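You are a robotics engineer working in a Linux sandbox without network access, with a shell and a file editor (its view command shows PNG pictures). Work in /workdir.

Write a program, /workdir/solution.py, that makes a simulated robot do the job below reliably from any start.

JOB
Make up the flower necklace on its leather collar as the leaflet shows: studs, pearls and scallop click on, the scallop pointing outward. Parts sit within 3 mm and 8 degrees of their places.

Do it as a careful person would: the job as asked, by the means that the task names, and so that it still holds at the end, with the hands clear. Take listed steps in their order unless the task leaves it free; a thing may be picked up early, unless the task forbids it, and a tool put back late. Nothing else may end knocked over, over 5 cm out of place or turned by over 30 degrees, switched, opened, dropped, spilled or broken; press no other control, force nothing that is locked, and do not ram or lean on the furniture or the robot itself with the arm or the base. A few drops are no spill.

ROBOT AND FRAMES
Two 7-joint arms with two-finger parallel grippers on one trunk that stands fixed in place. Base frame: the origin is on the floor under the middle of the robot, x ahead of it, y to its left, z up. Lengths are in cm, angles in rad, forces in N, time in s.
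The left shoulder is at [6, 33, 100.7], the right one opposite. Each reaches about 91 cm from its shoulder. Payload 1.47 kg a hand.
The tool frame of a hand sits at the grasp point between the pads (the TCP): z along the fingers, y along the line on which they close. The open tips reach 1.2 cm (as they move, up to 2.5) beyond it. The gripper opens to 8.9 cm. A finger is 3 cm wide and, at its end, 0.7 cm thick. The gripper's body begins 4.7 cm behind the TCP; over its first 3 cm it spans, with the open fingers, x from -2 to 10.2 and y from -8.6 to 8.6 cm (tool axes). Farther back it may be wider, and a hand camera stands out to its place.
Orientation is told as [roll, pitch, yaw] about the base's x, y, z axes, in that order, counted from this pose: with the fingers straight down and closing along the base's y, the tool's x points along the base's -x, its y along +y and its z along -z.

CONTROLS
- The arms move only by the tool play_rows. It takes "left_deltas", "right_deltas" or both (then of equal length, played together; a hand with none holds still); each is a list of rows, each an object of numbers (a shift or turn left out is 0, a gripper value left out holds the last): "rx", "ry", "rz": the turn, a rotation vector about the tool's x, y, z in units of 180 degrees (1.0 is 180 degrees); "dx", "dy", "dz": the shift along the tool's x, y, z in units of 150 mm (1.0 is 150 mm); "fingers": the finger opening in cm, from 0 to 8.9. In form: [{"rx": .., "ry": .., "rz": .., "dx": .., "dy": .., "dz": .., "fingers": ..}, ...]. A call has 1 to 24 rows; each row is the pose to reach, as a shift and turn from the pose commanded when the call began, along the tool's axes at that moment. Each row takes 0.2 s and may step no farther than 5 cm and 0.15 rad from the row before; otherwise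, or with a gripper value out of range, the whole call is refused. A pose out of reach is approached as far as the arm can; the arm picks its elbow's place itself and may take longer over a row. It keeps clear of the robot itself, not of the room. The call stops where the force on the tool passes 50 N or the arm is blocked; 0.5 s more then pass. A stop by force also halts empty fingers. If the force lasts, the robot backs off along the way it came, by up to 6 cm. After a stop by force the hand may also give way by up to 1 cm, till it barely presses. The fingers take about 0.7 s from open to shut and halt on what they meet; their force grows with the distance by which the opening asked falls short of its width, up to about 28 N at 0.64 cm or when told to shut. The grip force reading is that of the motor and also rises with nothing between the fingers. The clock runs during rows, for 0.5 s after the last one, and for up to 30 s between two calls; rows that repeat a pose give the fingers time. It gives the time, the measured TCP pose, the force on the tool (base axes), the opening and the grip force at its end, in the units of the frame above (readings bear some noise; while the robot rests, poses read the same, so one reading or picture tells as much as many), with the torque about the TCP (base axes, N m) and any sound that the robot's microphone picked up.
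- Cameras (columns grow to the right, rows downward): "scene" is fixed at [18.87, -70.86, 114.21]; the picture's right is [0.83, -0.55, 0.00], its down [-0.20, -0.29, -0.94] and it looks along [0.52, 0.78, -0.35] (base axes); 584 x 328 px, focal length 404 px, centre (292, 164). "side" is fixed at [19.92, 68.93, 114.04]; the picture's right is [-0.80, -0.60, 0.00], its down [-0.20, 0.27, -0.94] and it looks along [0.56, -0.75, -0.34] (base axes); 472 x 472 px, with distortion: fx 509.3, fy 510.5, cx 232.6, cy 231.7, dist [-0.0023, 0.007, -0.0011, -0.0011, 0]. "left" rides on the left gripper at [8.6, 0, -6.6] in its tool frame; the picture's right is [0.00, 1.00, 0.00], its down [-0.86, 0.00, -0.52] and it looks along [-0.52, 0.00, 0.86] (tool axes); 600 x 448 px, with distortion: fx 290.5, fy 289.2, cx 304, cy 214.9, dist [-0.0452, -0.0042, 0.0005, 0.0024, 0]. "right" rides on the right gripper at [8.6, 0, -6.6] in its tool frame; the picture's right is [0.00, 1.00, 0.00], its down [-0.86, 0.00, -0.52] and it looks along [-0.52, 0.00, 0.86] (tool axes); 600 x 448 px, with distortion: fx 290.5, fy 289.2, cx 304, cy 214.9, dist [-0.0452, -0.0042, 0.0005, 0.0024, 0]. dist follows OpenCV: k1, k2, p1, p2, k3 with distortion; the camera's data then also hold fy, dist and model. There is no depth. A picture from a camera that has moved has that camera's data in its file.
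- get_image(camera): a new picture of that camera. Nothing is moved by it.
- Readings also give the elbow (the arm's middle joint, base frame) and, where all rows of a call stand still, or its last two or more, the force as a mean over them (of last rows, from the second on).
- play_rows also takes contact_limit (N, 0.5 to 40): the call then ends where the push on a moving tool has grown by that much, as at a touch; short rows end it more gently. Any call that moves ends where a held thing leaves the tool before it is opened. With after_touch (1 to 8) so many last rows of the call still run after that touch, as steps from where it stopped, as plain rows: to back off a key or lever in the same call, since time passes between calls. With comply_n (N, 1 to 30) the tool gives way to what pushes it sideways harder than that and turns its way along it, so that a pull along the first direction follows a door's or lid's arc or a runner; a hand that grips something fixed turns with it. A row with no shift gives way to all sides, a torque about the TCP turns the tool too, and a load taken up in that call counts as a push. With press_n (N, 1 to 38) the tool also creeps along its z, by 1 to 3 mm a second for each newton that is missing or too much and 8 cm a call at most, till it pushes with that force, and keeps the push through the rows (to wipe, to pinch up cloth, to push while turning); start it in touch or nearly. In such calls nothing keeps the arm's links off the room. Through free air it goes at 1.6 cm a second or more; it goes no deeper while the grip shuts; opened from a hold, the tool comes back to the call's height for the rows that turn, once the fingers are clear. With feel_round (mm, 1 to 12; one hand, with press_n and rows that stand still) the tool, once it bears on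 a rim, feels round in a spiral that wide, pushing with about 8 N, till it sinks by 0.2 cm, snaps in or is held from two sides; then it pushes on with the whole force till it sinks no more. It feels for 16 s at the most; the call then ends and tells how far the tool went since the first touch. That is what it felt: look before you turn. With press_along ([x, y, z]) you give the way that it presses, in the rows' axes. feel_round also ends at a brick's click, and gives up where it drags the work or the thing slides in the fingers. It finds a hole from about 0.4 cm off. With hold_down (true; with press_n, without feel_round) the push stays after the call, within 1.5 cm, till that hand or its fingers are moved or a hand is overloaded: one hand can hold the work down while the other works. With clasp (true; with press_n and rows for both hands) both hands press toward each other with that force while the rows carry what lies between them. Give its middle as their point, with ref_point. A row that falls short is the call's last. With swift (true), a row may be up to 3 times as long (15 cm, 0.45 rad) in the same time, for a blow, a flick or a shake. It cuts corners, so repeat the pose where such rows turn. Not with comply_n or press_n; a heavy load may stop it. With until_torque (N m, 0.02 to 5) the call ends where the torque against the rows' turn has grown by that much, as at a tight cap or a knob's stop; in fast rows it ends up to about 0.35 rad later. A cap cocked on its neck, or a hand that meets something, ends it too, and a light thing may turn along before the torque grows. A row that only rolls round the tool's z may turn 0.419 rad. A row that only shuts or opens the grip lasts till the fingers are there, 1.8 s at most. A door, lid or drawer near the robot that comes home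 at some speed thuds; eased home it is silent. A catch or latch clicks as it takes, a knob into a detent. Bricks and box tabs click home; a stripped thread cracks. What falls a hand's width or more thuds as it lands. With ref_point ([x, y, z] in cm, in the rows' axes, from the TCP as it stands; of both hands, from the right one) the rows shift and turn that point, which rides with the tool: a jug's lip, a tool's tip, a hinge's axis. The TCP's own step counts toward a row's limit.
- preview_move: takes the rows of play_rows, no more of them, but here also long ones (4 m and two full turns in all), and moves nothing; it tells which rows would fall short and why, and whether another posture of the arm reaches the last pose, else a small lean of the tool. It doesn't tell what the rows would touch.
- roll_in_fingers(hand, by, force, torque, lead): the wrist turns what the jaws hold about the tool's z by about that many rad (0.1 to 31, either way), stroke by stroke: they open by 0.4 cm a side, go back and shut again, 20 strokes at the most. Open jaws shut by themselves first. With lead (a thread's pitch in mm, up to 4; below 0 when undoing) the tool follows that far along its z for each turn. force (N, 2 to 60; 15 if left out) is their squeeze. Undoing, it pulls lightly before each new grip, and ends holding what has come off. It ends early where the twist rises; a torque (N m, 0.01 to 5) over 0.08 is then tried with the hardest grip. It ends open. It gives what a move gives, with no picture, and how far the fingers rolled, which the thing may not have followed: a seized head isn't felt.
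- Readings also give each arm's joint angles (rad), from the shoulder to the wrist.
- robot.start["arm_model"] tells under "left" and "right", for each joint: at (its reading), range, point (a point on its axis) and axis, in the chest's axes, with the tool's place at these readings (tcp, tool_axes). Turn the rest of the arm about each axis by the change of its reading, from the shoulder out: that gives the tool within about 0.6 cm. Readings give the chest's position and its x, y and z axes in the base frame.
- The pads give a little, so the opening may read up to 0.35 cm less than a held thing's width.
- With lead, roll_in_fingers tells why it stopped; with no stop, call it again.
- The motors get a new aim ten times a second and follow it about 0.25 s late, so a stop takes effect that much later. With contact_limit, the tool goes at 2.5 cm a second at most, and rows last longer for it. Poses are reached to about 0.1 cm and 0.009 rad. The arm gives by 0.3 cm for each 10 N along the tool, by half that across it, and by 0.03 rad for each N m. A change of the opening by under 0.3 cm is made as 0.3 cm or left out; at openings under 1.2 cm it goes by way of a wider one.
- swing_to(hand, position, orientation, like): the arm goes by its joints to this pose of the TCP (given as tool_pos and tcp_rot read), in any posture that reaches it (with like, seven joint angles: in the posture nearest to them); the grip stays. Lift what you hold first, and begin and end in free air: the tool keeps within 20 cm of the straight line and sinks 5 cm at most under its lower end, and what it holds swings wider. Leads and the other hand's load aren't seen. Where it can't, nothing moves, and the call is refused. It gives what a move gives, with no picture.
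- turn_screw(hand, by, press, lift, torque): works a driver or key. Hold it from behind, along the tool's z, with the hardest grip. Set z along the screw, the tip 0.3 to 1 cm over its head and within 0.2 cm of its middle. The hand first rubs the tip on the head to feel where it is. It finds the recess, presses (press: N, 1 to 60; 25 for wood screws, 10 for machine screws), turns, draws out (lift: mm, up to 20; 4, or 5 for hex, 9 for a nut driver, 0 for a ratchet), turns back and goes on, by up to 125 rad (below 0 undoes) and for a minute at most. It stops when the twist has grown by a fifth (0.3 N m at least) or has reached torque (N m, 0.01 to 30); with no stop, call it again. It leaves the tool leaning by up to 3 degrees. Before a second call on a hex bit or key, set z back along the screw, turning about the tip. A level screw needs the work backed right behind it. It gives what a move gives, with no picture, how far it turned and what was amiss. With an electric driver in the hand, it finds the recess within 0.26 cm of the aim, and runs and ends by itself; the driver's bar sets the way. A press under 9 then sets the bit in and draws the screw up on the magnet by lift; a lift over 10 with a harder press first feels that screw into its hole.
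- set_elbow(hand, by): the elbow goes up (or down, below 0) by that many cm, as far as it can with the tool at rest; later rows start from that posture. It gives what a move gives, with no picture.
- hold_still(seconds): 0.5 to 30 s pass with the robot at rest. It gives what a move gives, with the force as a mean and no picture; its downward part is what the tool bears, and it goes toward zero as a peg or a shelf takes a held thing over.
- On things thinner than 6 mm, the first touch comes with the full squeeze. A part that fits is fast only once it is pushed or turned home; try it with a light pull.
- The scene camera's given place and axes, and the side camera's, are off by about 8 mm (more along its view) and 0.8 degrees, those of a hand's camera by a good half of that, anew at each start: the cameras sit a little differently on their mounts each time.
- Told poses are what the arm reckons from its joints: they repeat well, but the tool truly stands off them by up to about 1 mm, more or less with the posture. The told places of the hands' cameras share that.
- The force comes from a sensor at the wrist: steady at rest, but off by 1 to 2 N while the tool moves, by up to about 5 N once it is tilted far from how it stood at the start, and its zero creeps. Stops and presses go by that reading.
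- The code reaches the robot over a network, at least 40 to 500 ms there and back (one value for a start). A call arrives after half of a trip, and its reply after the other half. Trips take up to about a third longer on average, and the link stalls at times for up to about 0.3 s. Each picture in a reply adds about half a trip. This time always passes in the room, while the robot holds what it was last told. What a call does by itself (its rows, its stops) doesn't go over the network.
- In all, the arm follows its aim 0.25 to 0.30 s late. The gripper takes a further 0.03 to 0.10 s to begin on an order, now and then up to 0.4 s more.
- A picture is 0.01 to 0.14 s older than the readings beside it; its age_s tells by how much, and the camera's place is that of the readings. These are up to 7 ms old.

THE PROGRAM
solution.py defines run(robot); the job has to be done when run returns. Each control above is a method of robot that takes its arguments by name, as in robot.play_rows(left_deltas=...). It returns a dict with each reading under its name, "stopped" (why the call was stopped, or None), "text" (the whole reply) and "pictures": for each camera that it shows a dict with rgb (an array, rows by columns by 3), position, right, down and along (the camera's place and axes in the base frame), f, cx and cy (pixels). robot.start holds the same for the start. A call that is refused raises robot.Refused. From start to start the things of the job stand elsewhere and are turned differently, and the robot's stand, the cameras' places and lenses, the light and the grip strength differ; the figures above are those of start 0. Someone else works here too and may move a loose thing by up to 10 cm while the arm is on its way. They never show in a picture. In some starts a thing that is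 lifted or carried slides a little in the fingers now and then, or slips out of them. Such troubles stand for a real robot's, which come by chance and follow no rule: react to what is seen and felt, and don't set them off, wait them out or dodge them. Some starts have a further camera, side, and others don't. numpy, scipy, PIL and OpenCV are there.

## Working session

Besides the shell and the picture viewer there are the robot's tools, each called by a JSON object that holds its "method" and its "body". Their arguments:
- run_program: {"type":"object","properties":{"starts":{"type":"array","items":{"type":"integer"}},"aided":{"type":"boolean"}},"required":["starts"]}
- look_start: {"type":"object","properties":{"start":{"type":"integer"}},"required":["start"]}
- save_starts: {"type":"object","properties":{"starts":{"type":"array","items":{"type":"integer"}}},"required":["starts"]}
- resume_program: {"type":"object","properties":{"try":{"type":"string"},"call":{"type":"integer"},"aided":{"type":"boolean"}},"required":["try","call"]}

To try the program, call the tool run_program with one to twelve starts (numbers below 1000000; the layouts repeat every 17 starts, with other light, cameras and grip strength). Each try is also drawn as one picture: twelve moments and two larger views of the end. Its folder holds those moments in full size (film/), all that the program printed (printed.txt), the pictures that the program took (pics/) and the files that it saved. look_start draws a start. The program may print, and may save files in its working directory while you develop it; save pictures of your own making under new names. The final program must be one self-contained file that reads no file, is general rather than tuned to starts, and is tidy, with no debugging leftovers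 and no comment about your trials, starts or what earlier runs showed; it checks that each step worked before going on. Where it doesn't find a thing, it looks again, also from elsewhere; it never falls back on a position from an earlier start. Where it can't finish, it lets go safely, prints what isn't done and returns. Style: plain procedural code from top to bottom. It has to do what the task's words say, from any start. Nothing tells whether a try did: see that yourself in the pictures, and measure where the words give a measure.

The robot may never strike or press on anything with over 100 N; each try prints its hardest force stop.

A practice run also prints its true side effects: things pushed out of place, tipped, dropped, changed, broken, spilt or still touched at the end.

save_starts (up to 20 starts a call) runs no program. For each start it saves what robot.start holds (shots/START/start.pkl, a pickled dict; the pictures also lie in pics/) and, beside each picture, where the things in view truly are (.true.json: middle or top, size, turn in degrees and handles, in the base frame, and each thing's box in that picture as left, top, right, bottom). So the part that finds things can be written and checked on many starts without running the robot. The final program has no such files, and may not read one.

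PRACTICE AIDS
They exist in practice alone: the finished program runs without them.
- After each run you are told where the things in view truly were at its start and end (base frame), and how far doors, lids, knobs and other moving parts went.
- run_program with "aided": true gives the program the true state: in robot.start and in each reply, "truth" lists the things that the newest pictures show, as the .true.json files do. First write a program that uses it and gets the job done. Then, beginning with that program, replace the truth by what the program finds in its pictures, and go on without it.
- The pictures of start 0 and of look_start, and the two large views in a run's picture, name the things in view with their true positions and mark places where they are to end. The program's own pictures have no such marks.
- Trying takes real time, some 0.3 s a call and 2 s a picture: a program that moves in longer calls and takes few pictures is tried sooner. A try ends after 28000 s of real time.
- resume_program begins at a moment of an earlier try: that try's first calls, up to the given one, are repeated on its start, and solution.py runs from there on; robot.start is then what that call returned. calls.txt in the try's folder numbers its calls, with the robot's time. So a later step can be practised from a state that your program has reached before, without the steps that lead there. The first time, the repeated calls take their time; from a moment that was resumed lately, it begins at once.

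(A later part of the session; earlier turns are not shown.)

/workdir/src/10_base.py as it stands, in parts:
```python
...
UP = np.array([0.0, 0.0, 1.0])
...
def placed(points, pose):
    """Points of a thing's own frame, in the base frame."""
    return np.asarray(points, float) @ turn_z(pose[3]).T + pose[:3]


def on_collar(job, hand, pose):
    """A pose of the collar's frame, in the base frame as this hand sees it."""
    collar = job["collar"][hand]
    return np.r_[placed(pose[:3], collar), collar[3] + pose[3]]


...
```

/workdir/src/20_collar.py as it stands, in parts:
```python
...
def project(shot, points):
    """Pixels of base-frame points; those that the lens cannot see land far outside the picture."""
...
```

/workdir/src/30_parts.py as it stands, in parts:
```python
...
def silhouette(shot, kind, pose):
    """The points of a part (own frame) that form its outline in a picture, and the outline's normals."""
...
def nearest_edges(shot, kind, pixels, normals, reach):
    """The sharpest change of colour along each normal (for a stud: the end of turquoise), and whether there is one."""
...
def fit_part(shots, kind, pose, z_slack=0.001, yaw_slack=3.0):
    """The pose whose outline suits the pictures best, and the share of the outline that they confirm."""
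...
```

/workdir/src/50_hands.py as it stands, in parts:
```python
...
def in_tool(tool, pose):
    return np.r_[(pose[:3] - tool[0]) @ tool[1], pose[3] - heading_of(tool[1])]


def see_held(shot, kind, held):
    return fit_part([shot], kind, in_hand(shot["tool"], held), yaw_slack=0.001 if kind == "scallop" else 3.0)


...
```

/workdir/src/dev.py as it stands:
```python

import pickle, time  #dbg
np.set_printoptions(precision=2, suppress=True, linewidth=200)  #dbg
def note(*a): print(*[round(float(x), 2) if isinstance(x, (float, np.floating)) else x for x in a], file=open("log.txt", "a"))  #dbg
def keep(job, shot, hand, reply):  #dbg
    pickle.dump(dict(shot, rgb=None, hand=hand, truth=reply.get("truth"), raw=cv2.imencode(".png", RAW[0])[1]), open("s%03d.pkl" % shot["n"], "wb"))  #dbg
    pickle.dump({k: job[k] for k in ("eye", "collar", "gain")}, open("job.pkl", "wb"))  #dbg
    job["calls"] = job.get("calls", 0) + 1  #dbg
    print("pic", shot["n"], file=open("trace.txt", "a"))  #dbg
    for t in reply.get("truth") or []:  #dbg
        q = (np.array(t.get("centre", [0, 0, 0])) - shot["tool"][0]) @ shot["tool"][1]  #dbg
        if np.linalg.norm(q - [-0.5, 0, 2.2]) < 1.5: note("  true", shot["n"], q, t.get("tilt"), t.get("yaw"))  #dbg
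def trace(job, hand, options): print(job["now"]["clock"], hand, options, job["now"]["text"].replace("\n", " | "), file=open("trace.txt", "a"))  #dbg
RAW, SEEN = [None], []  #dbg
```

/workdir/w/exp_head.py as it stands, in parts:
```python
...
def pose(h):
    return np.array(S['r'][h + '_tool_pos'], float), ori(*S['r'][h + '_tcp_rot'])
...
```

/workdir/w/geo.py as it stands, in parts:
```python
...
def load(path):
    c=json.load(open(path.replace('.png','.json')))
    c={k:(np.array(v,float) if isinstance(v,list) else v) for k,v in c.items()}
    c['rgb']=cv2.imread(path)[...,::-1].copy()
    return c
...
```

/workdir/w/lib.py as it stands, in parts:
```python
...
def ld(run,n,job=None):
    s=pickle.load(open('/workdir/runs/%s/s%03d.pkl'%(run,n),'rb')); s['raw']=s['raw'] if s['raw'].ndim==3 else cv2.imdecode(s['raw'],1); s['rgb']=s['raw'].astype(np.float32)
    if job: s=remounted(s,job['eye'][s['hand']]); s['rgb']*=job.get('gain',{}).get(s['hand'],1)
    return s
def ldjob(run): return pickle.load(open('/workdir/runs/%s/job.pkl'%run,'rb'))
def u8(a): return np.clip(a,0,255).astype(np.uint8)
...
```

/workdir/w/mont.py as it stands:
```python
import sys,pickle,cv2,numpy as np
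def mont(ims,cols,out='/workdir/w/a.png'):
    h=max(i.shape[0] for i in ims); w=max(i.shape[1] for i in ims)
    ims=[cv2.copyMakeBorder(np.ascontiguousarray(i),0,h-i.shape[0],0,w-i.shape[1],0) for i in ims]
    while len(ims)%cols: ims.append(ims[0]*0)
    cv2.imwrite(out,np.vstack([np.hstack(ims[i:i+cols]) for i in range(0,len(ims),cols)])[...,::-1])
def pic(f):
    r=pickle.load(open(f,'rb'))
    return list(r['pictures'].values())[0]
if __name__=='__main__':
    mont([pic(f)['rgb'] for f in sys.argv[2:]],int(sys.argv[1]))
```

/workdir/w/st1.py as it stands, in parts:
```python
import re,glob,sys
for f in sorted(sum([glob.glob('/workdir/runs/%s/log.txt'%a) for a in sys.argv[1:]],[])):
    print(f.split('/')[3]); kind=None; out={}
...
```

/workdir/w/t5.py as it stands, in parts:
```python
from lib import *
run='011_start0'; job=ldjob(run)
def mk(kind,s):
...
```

{"method": "save_starts", "body": {"starts": [1140,1141,1142,1143,1144,1145,1146,1147,1148,1149,1150,1151,1152,1153,1154,1155,1156,1157,1158,1159]}}

```text
shots/1140: start.pkl, pics/000_scene.true.json, pics/000_right.true.json, pics/000_left.true.json, pics/000_side.true.json
shots/1141: start.pkl, pics/000_scene.true.json, pics/000_right.true.json, pics/000_left.true.json, pics/000_side.true.json
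shots/1142: start.pkl, pics/000_scene.true.json, pics/000_right.true.json, pics/000_left.true.json, pics/000_side.true.json
shots/1143: start.pkl, pics/000_scene.true.json, pics/000_right.true.json, pics/000_left.true.json, pics/000_side.true.json
shots/1144: start.pkl, pics/000_scene.true.json, pics/000_right.true.json, pics/000_left.true.json, pics/000_side.true.json
shots/1145: start.pkl, pics/000_scene.true.json, pics/000_right.true.json, pics/000_left.true.json, pics/000_side.true.json
shots/1146: start.pkl, pics/000_scene.true.json, pics/000_right.true.json, pics/000_left.true.json, pics/000_side.true.json
shots/1147: start.pkl, pics/000_scene.true.json, pics/000_right.true.json, pics/000_left.true.json, pics/000_side.true.json
shots/1148: start.pkl, pics/000_scene.true.json, pics/000_right.true.json, pics/000_left.true.json, pics/000_side.true.json
shots/1149: start.pkl, pics/000_scene.true.json, pics/000_right.true.json, pics/000_left.true.json, pics/000_side.true.json
shots/1150: start.pkl, pics/000_scene.true.json, pics/000_right.true.json, pics/000_left.true.json, pics/000_side.true.json
shots/1151: start.pkl, pics/000_scene.true.json, pics/000_right.true.json, pics/000_left.true.json, pics/000_side.true.json
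shots/1152: start.pkl, pics/000_scene.true.json, pics/000_right.true.json, pics/000_left.true.json, pics/000_side.true.json
shots/1153: start.pkl, pics/000_scene.true.json, pics/000_right.true.json, pics/000_left.true.json, pics/000_side.true.json
shots/1154: start.pkl, pics/000_scene.true.json, pics/000_right.true.json, pics/000_left.true.json, pics/000_side.true.json
shots/1155: start.pkl, pics/000_scene.true.json, pics/000_right.true.json, pics/000_left.true.json, pics/000_side.true.json
shots/1156: start.pkl, pics/000_scene.true.json, pics/000_right.true.json, pics/000_left.true.json, pics/000_side.true.json
shots/1157: start.pkl, pics/000_scene.true.json, pics/000_right.true.json, pics/000_left.true.json, pics/000_side.true.json
shots/1158: start.pkl, pics/000_scene.true.json, pics/000_right.true.json, pics/000_left.true.json, pics/000_side.true.json
shots/1159: start.pkl, pics/000_scene.true.json, pics/000_right.true.json, pics/000_left.true.json, pics/000_side.true.json
```

```bash
cd /workdir/w; python3 -c "
from lib import *
ims=[];rows=[]
for d in range(1100,1160):
    st=pickle.load(open('/workdir/shots/%s/start.pkl'%d,'rb'))
    for h in ('left','right','scene','side'):
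        a=np.asarray(st['pictures'][h]['rgb']) if h in st['pictures'] else np.zeros((10,10,3),np.uint8)
        im=cv2.resize(a,(100,75),interpolation=cv2.INTER_AREA).copy()
        if h=='left': cv2.putText(im,str(d),(2,70),0,.45,(255,255,255))
        ims.append(im)
mont(ims,16)
"
```

```text
(no output)
```

View /workdir/w/a.png

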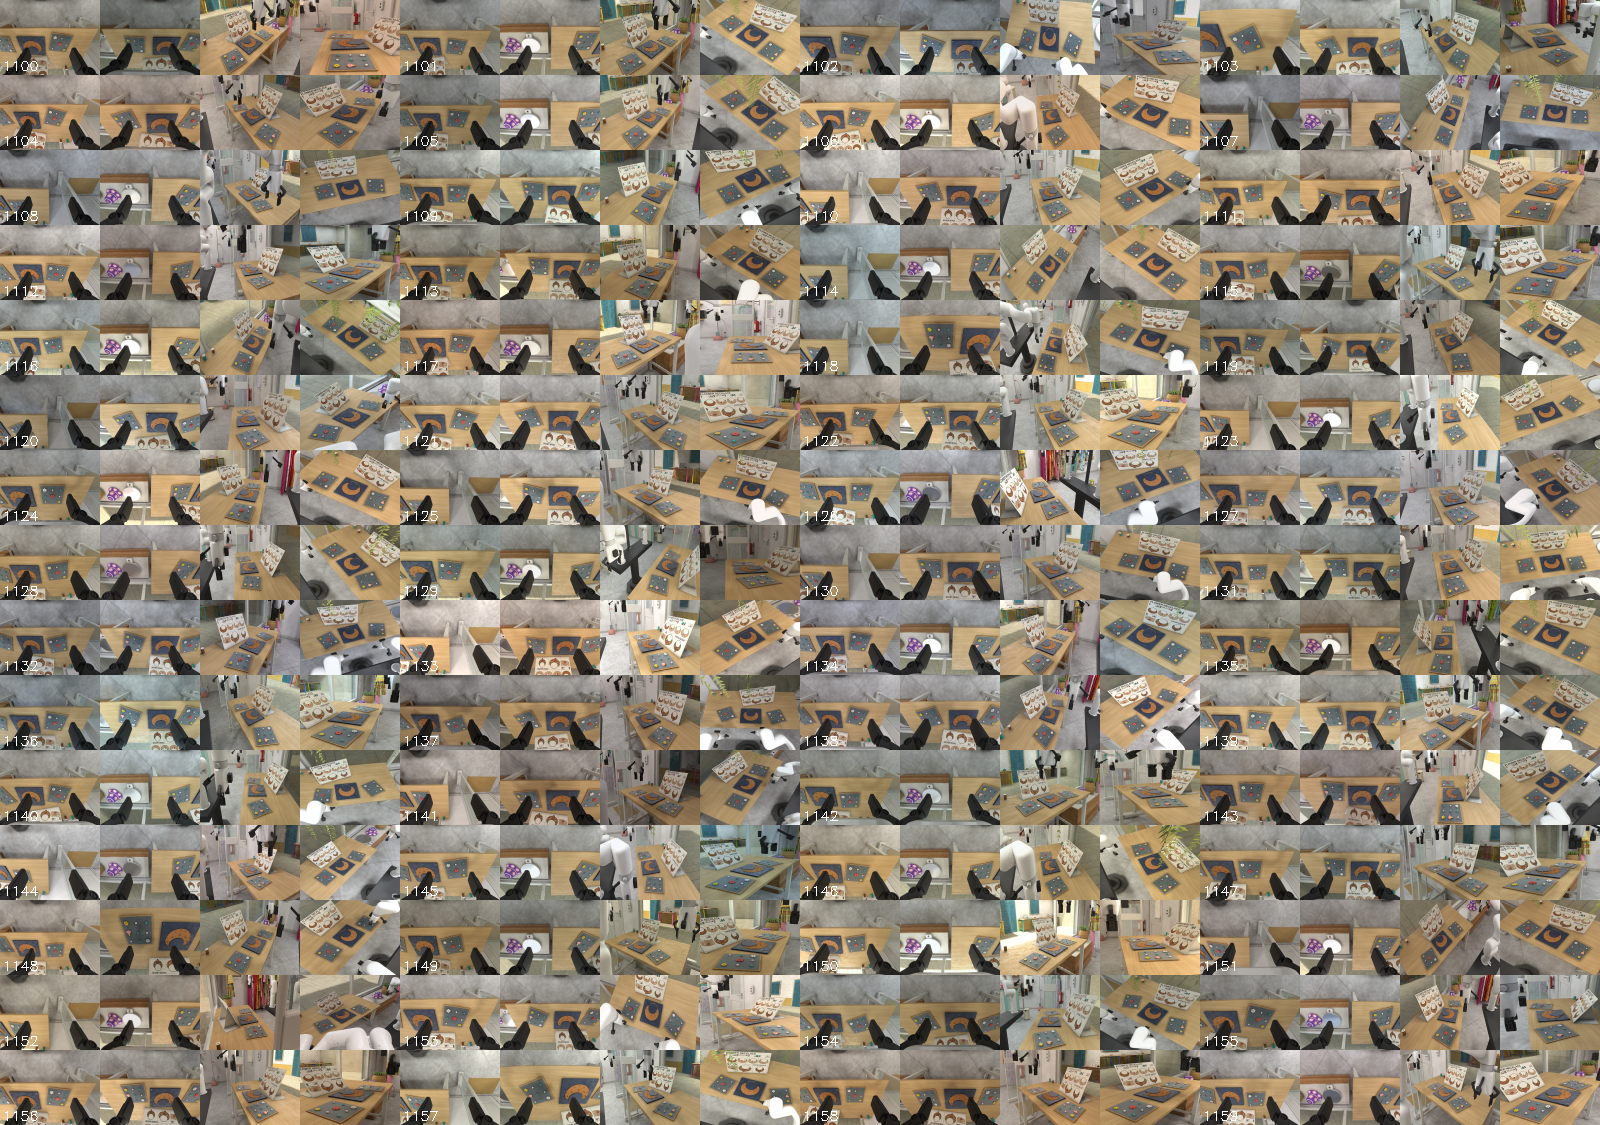

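```bash
cd /workdir/w; cat > held.py <<'E'
from lib import *
import re
def cases(run):
    """(kind, n_close, n_held, [n_lineups], held pose in tool) from the log and trace"""
    out=[];kind=None;lines=open('/workdir/runs/%s/log.txt'%run).read().split('\n')
    for i,l in enumerate(lines):
        if l.startswith('====='): kind=l.split("'")[1]; cur=None
        elif l.startswith('at '): at=np.array(re.findall(r'\[([^\]]*)\]',l)[0].split(),float)
        elif l.startswith('touch'): touch=float(l.split()[2])
        elif l.startswith('held'):
            a=[np.array(x.split(),float) for x in re.findall(r'\[([^\]]*)\]',l)]
            cur=dict(run=run,kind=kind,held=a[0],shift=a[1],ups=[],at=at,touch=touch,downs=[]); out.append(cur)
        elif l.startswith('line up'): cur['ups'].append(int(l.split()[2]))
        elif l.startswith('down ') and 'again' not in l: cur['downs'].append(float(l.split()[1]))
    return [c for c in out if c['ups']]
R12=['011_start0']+['012_start%d'%s for s in range(11,17)]
def zoom(sh,kind,pose,half=26,sc=7,reach=2):
    c=project(sh,pose[:3]+0.7*UP).round().astype(int); box=(c[0]-half,c[1]-half,c[0]+half,c[1]+half)
    im=cv2.resize(u8(255*(np.clip(sh['rgb'],0,255)/255)**.7)[box[1]:box[3],box[0]:box[2]],None,fx=sc,fy=sc,interpolation=cv2.INTER_CUBIC)
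    pts,nor=silhouette(sh,kind,pose); px=project(sh,placed(pts,pose)); e,f=nearest_edges(sh,kind,px,nor,reach)
    for q in (px+.5-box[:2])*sc-.5: cv2.circle(im,(int(round(q[0])),int(round(q[1]))),1,(0,255,0),-1)
    for q in (e[f]+.5-box[:2])*sc-.5: cv2.circle(im,(int(round(q[0])),int(round(q[1]))),1,(255,0,255),-1)
    cv2.putText(im,str(sh['n']),(3,15),0,.5,(255,255,255)); return im
E
python3 -c "
from held import *
ims=[]
for run,idx in (('012_start13',(0,1,2)),('012_start14',(1,3)),('012_start16',(4,)),('012_start11',(3,))):
    job=ldjob(run); cs=[c for c in cases(run) if c['kind']=='stud']
    for i in idx:
        c=cs[i]
        for n in (c['ups'][0]-1,c['ups'][0]):
            s=ld(run,n,job); p,sup=see_held(s,'stud',c['held']); im=zoom(s,'stud',p); cv2.putText(im,'%.2f %s'%(sup,in_tool(s['tool'],p)[:3]),(3,355),0,.5,(255,255,255)); ims.append(im)
mont(ims,5)
"
```

```text
(no output)
```

View /workdir/w/a.png

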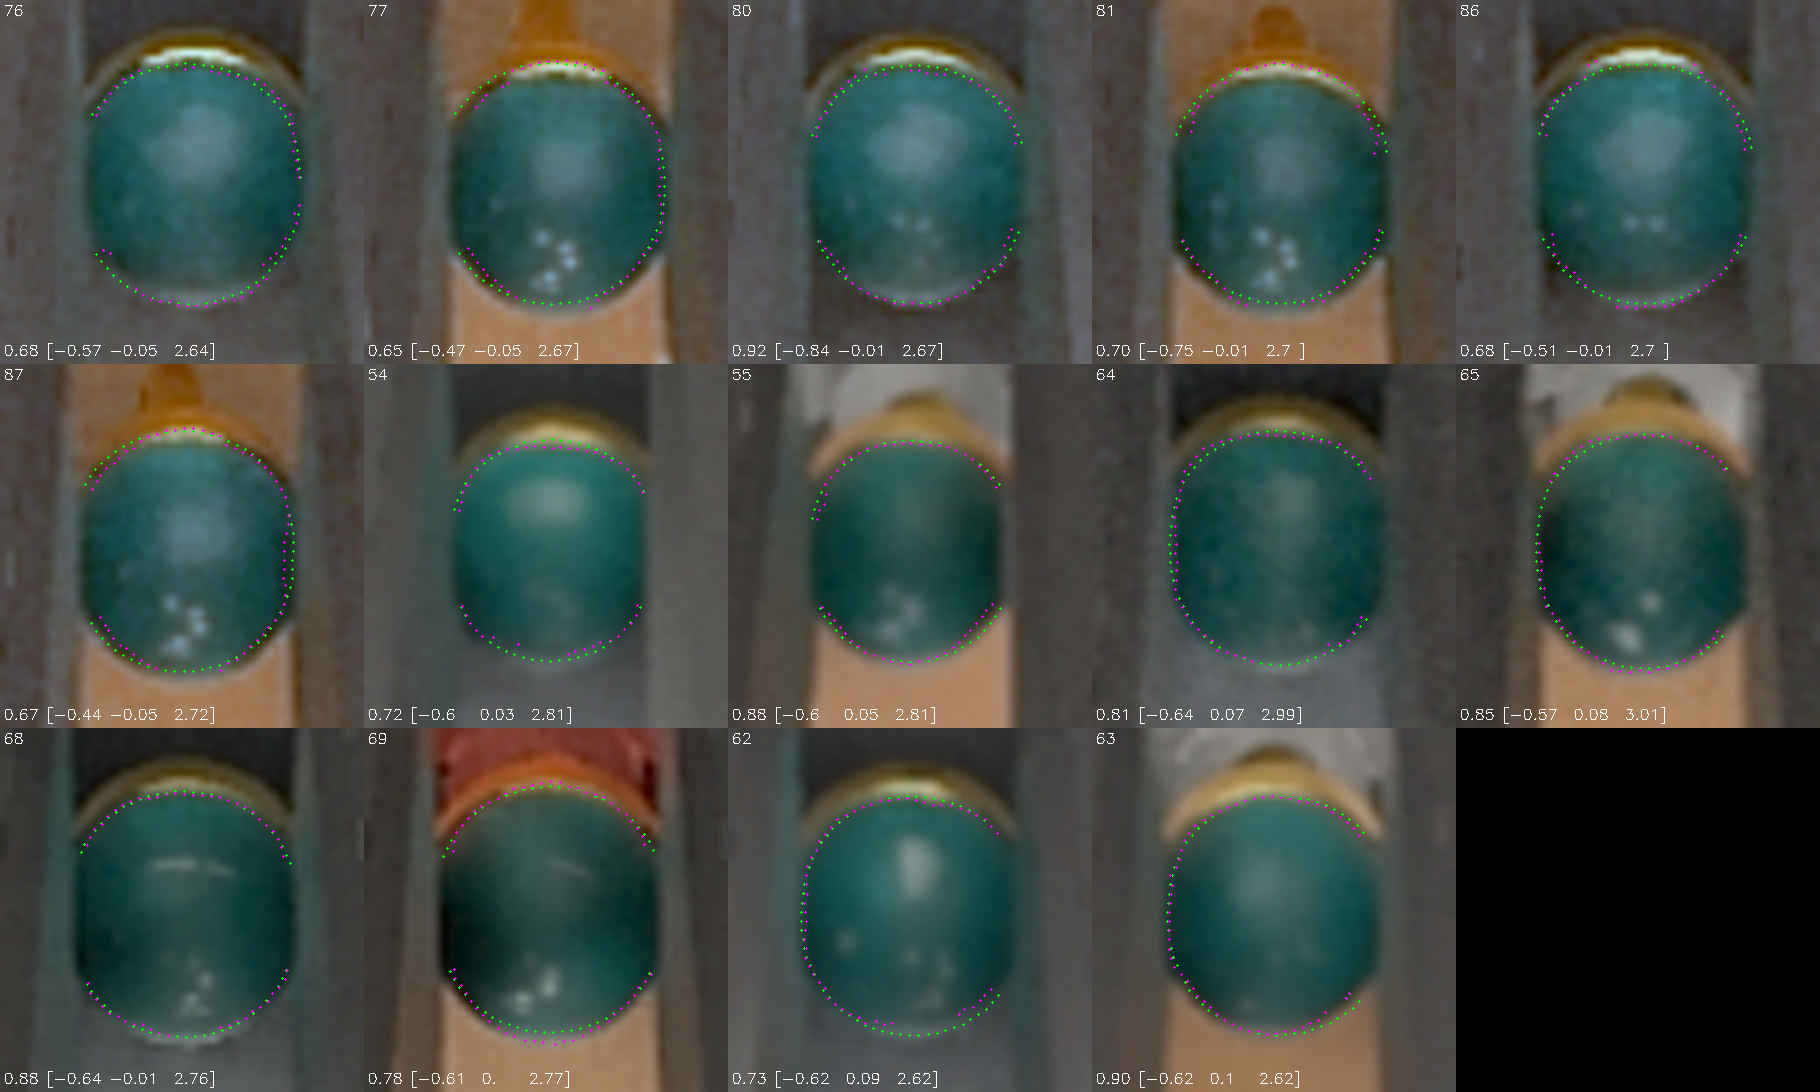

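```bash
cd /workdir/w; python3 -c "
from held import *
cs=sum([cases(r) for r in R12],[])
for k in ('flower','stud','pearl','scallop'):
    sel=[c for c in cs if k in c['kind'] and c['downs'] and not (c['run']=='012_start13' and k=='stud')]
    d=np.array([c['downs'][-1] for c in sel]); t=np.array([c['touch'] for c in sel])
    print(k,len(sel),'high %.3f %.3f'%(d.mean(),d.std()),'high+touch %.3f %.3f'%((d+t).mean(),(d+t).std()),'range',(d+t).min().round(2),(d+t).max().round(2),'touch %.3f %.3f'%(t.mean(),t.std()))
    print('   held z', np.array([c['held'][2] for c in sel]).round(2)[:30])
"

```

```text
flower 33 high 0.050 0.036 high+touch -0.092 0.041 range -0.21 0.01 touch -0.142 0.042
   held z [2.73 2.69 2.63 2.73 2.8  2.84 2.66 2.57 2.68 2.73 2.79 2.67 2.7  2.74 2.77 2.66 2.75 2.64 2.87 2.85 2.73 2.64 2.64 2.66 2.72 2.66 2.76 2.75 2.58 2.75]
stud 30 high 0.185 0.046 high+touch 0.050 0.046 range -0.06 0.14 touch -0.136 0.062
   held z [2.77 2.8  2.76 2.81 2.85 2.75 2.82 2.72 2.62 2.79 2.78 2.82 2.67 2.78 2.72 2.78 2.81 2.85 2.99 2.84 2.78 2.77 2.69 2.66 2.78 2.75 2.77 2.69 2.75 2.76]
pearl 39 high 0.195 0.056 high+touch 0.033 0.050 range -0.08 0.15 touch -0.163 0.052
   held z [2.64 2.75 2.8  2.74 2.76 2.67 2.68 2.75 2.71 2.75 2.75 2.77 2.56 2.69 2.76 2.79 2.72 2.75 2.59 2.72 2.69 2.63 2.81 2.81 2.81 2.78 2.82 2.62 2.77 2.73]
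scallop 7 high 0.263 0.074 high+touch 0.094 0.063 range 0.02 0.23 touch -0.169 0.024
   held z [2.61 2.62 2.54 2.6  2.6  2.63 2.62]
```

```bash
cd /workdir/w; python3 -c "
from held import *
ims=[]
for run,idx in (('012_start15',(0,1)),('012_start16',(0,)),('012_start11',(0,))):
    job=ldjob(run); cs=[c for c in cases(run) if c['kind']=='scallop']
    for i in idx:
        c=cs[i]
        for n in (c['ups'][0]-2,c['ups'][0]-1,c['ups'][0],c['ups'][-1]+1):
            s=ld(run,n,job)
            if n==c['ups'][0]-2: p,sup=fit_part([s],'scallop',c['at'])
            elif n>c['ups'][0]: p,sup=fit_part([s],'scallop',on_collar(job,s['hand'],(-8.12,0,.1,np.pi)))
            else: p,sup=see_held(s,'scallop',c['held'])
            sh=dict(s); q=p.copy()
            c0=project(s,placed([1.3,0,.7],p)).round().astype(int); half=56; sc=4; box=(c0[0]-half,c0[1]-half,c0[0]+half,c0[1]+half)
            im=cv2.resize(u8(255*(np.clip(s['rgb'],0,255)/255)**.7)[box[1]:box[3],box[0]:box[2]],None,fx=sc,fy=sc,interpolation=cv2.INTER_CUBIC)
            pts,nor=silhouette(s,'scallop',p); px=project(s,placed(pts,p)); e,f=nearest_edges(s,'scallop',px,nor,2)
            for q in (px+.5-box[:2])*sc-.5: cv2.circle(im,(int(round(q[0])),int(round(q[1]))),1,(0,255,0),-1)
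            for q in (e[f]+.5-box[:2])*sc-.5: cv2.circle(im,(int(round(q[0])),int(round(q[1]))),1,(255,0,255),-1)
            cv2.putText(im,'%d %.2f'%(n,sup),(3,15),0,.5,(255,255,255)); ims.append(im)
mont(ims[:12],4)
"
```

```text
(no output)
```

View /workdir/w/a.png

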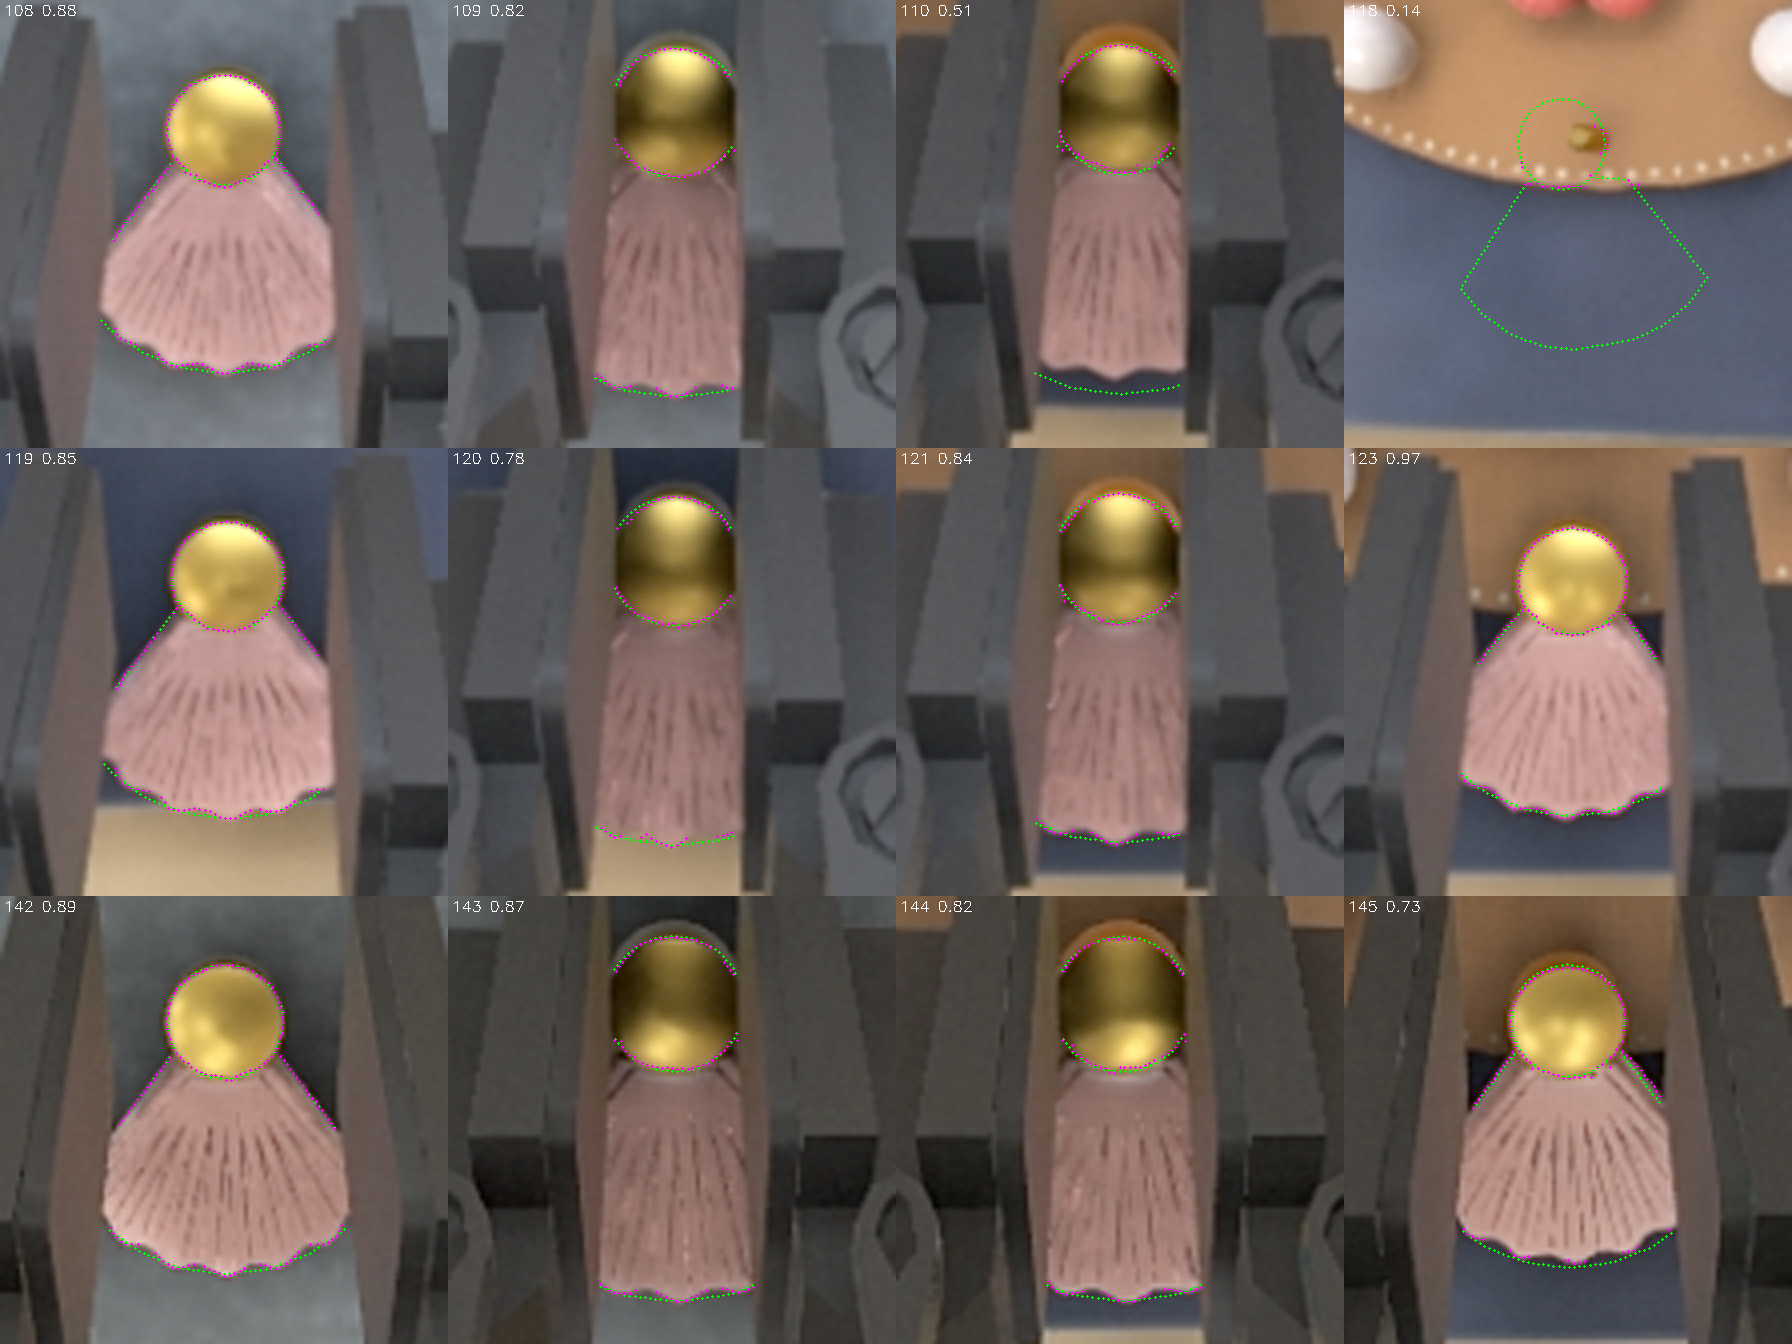

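```bash
cd /workdir; grep -h -E "contact_limit': (26|40)" runs/012_start1[125]/trace.txt | python3 -c "
import sys,re
for l in list(sys.stdin):
    m=re.search(r'stopped in row (\d+)',l); print(re.search(r'limit.: (\d+)',l)[1],m and m[1],'snap' in l, end=' | ')
print(); print(l[-700:])
"; cat runs/012_start15/printed.txt | cut -c1-300 | tail; python3 - <<'E'
import pickle,glob
for r in ('012_start11','012_start12','012_start14','012_start15','012_start16'):
    seen={}
    for f in sorted(glob.glob('/workdir/runs/%s/s*.pkl'%r))[-25:]:
        for t in pickle.load(open(f,'rb'))['truth'] or []:
            if 'flower' in t['name'] or t['size'][0]>2: seen[round(t['centre'][1]/3)]=(t['yaw'],t.get('tilt'))
    print(r,[(round((v[0]-90+30)%60-30),v[1]) for k,v in sorted(seen.items())])
E
```

```text
26 18 True | 26 17 True | 26 17 True | 26 18 True | 26 17 True | 26 19 True | 26 17 True | 26 16 True | 26 16 True | 26 17 True | 26 19 True | 26 14 False | 40 15 True | 26 18 True | 26 17 True | 26 19 True | 26 17 True | 26 16 True | 26 20 True | 26 17 True | 26 17 True | 26 16 True | 26 16 True | 26 19 True | 26 15 True | 26 18 True | 26 17 True | 26 18 True | 26 17 True | 26 17 True | 26 19 True | 26 16 True | 26 17 True | 26 16 True | 26 16 True | 26 19 True | 26 15 False | 40 15 True | 
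t_elbow: [9.68, 34.3, 130.2] | right_tool_pos: [63.67, -2.6, 79.01] | right_tcp_rot: [0.002, 0.031, -2.215] | right_wrist_force: [-0.3, 0.3, 2.9] | right_ft_torque: [-0.09, 0.05, 0.0] | right_grip_width: 0.0 | right_grip_force: 22.2 | right_joint angles: [0.504, 0.799, -0.031, 1.401, 0.044, 0.913, -0.471] | right_elbow: [27.72, -21.19, 117.4] | right joints allow a turn about the tool's z of: [3.84, -2.967] | chest position: [0.0, -0.0, 100.7] | chest axes: [[1.0, 0.0, 0.0001], [0.0, 1.0, 0.0], [-0.0001, 0.0, 1.0]] | heard: snap | stopped in row 15 (right hand): the force on the tool changed by as much as was asked; the commanded pose now lies on the row's line, as far along as the tool got

done 17
012_start11 [(0, 0), (-1, 0), (-1, 0), (-1, 0), (-1, 0)]
012_start12 [(1, 0), (1, 0), (1, 0), (0, 0), (2, 0)]
012_start14 [(0, 0), (-1, 0), (0, 0), (-1, 0), (0, 0)]
012_start15 [(0, 0), (2, 0), (0, 0), (0, 0), (0, 0)]
012_start16 [(0, 0), (0, 0), (0, 0), (-1, 0), (-1, 0)]
```

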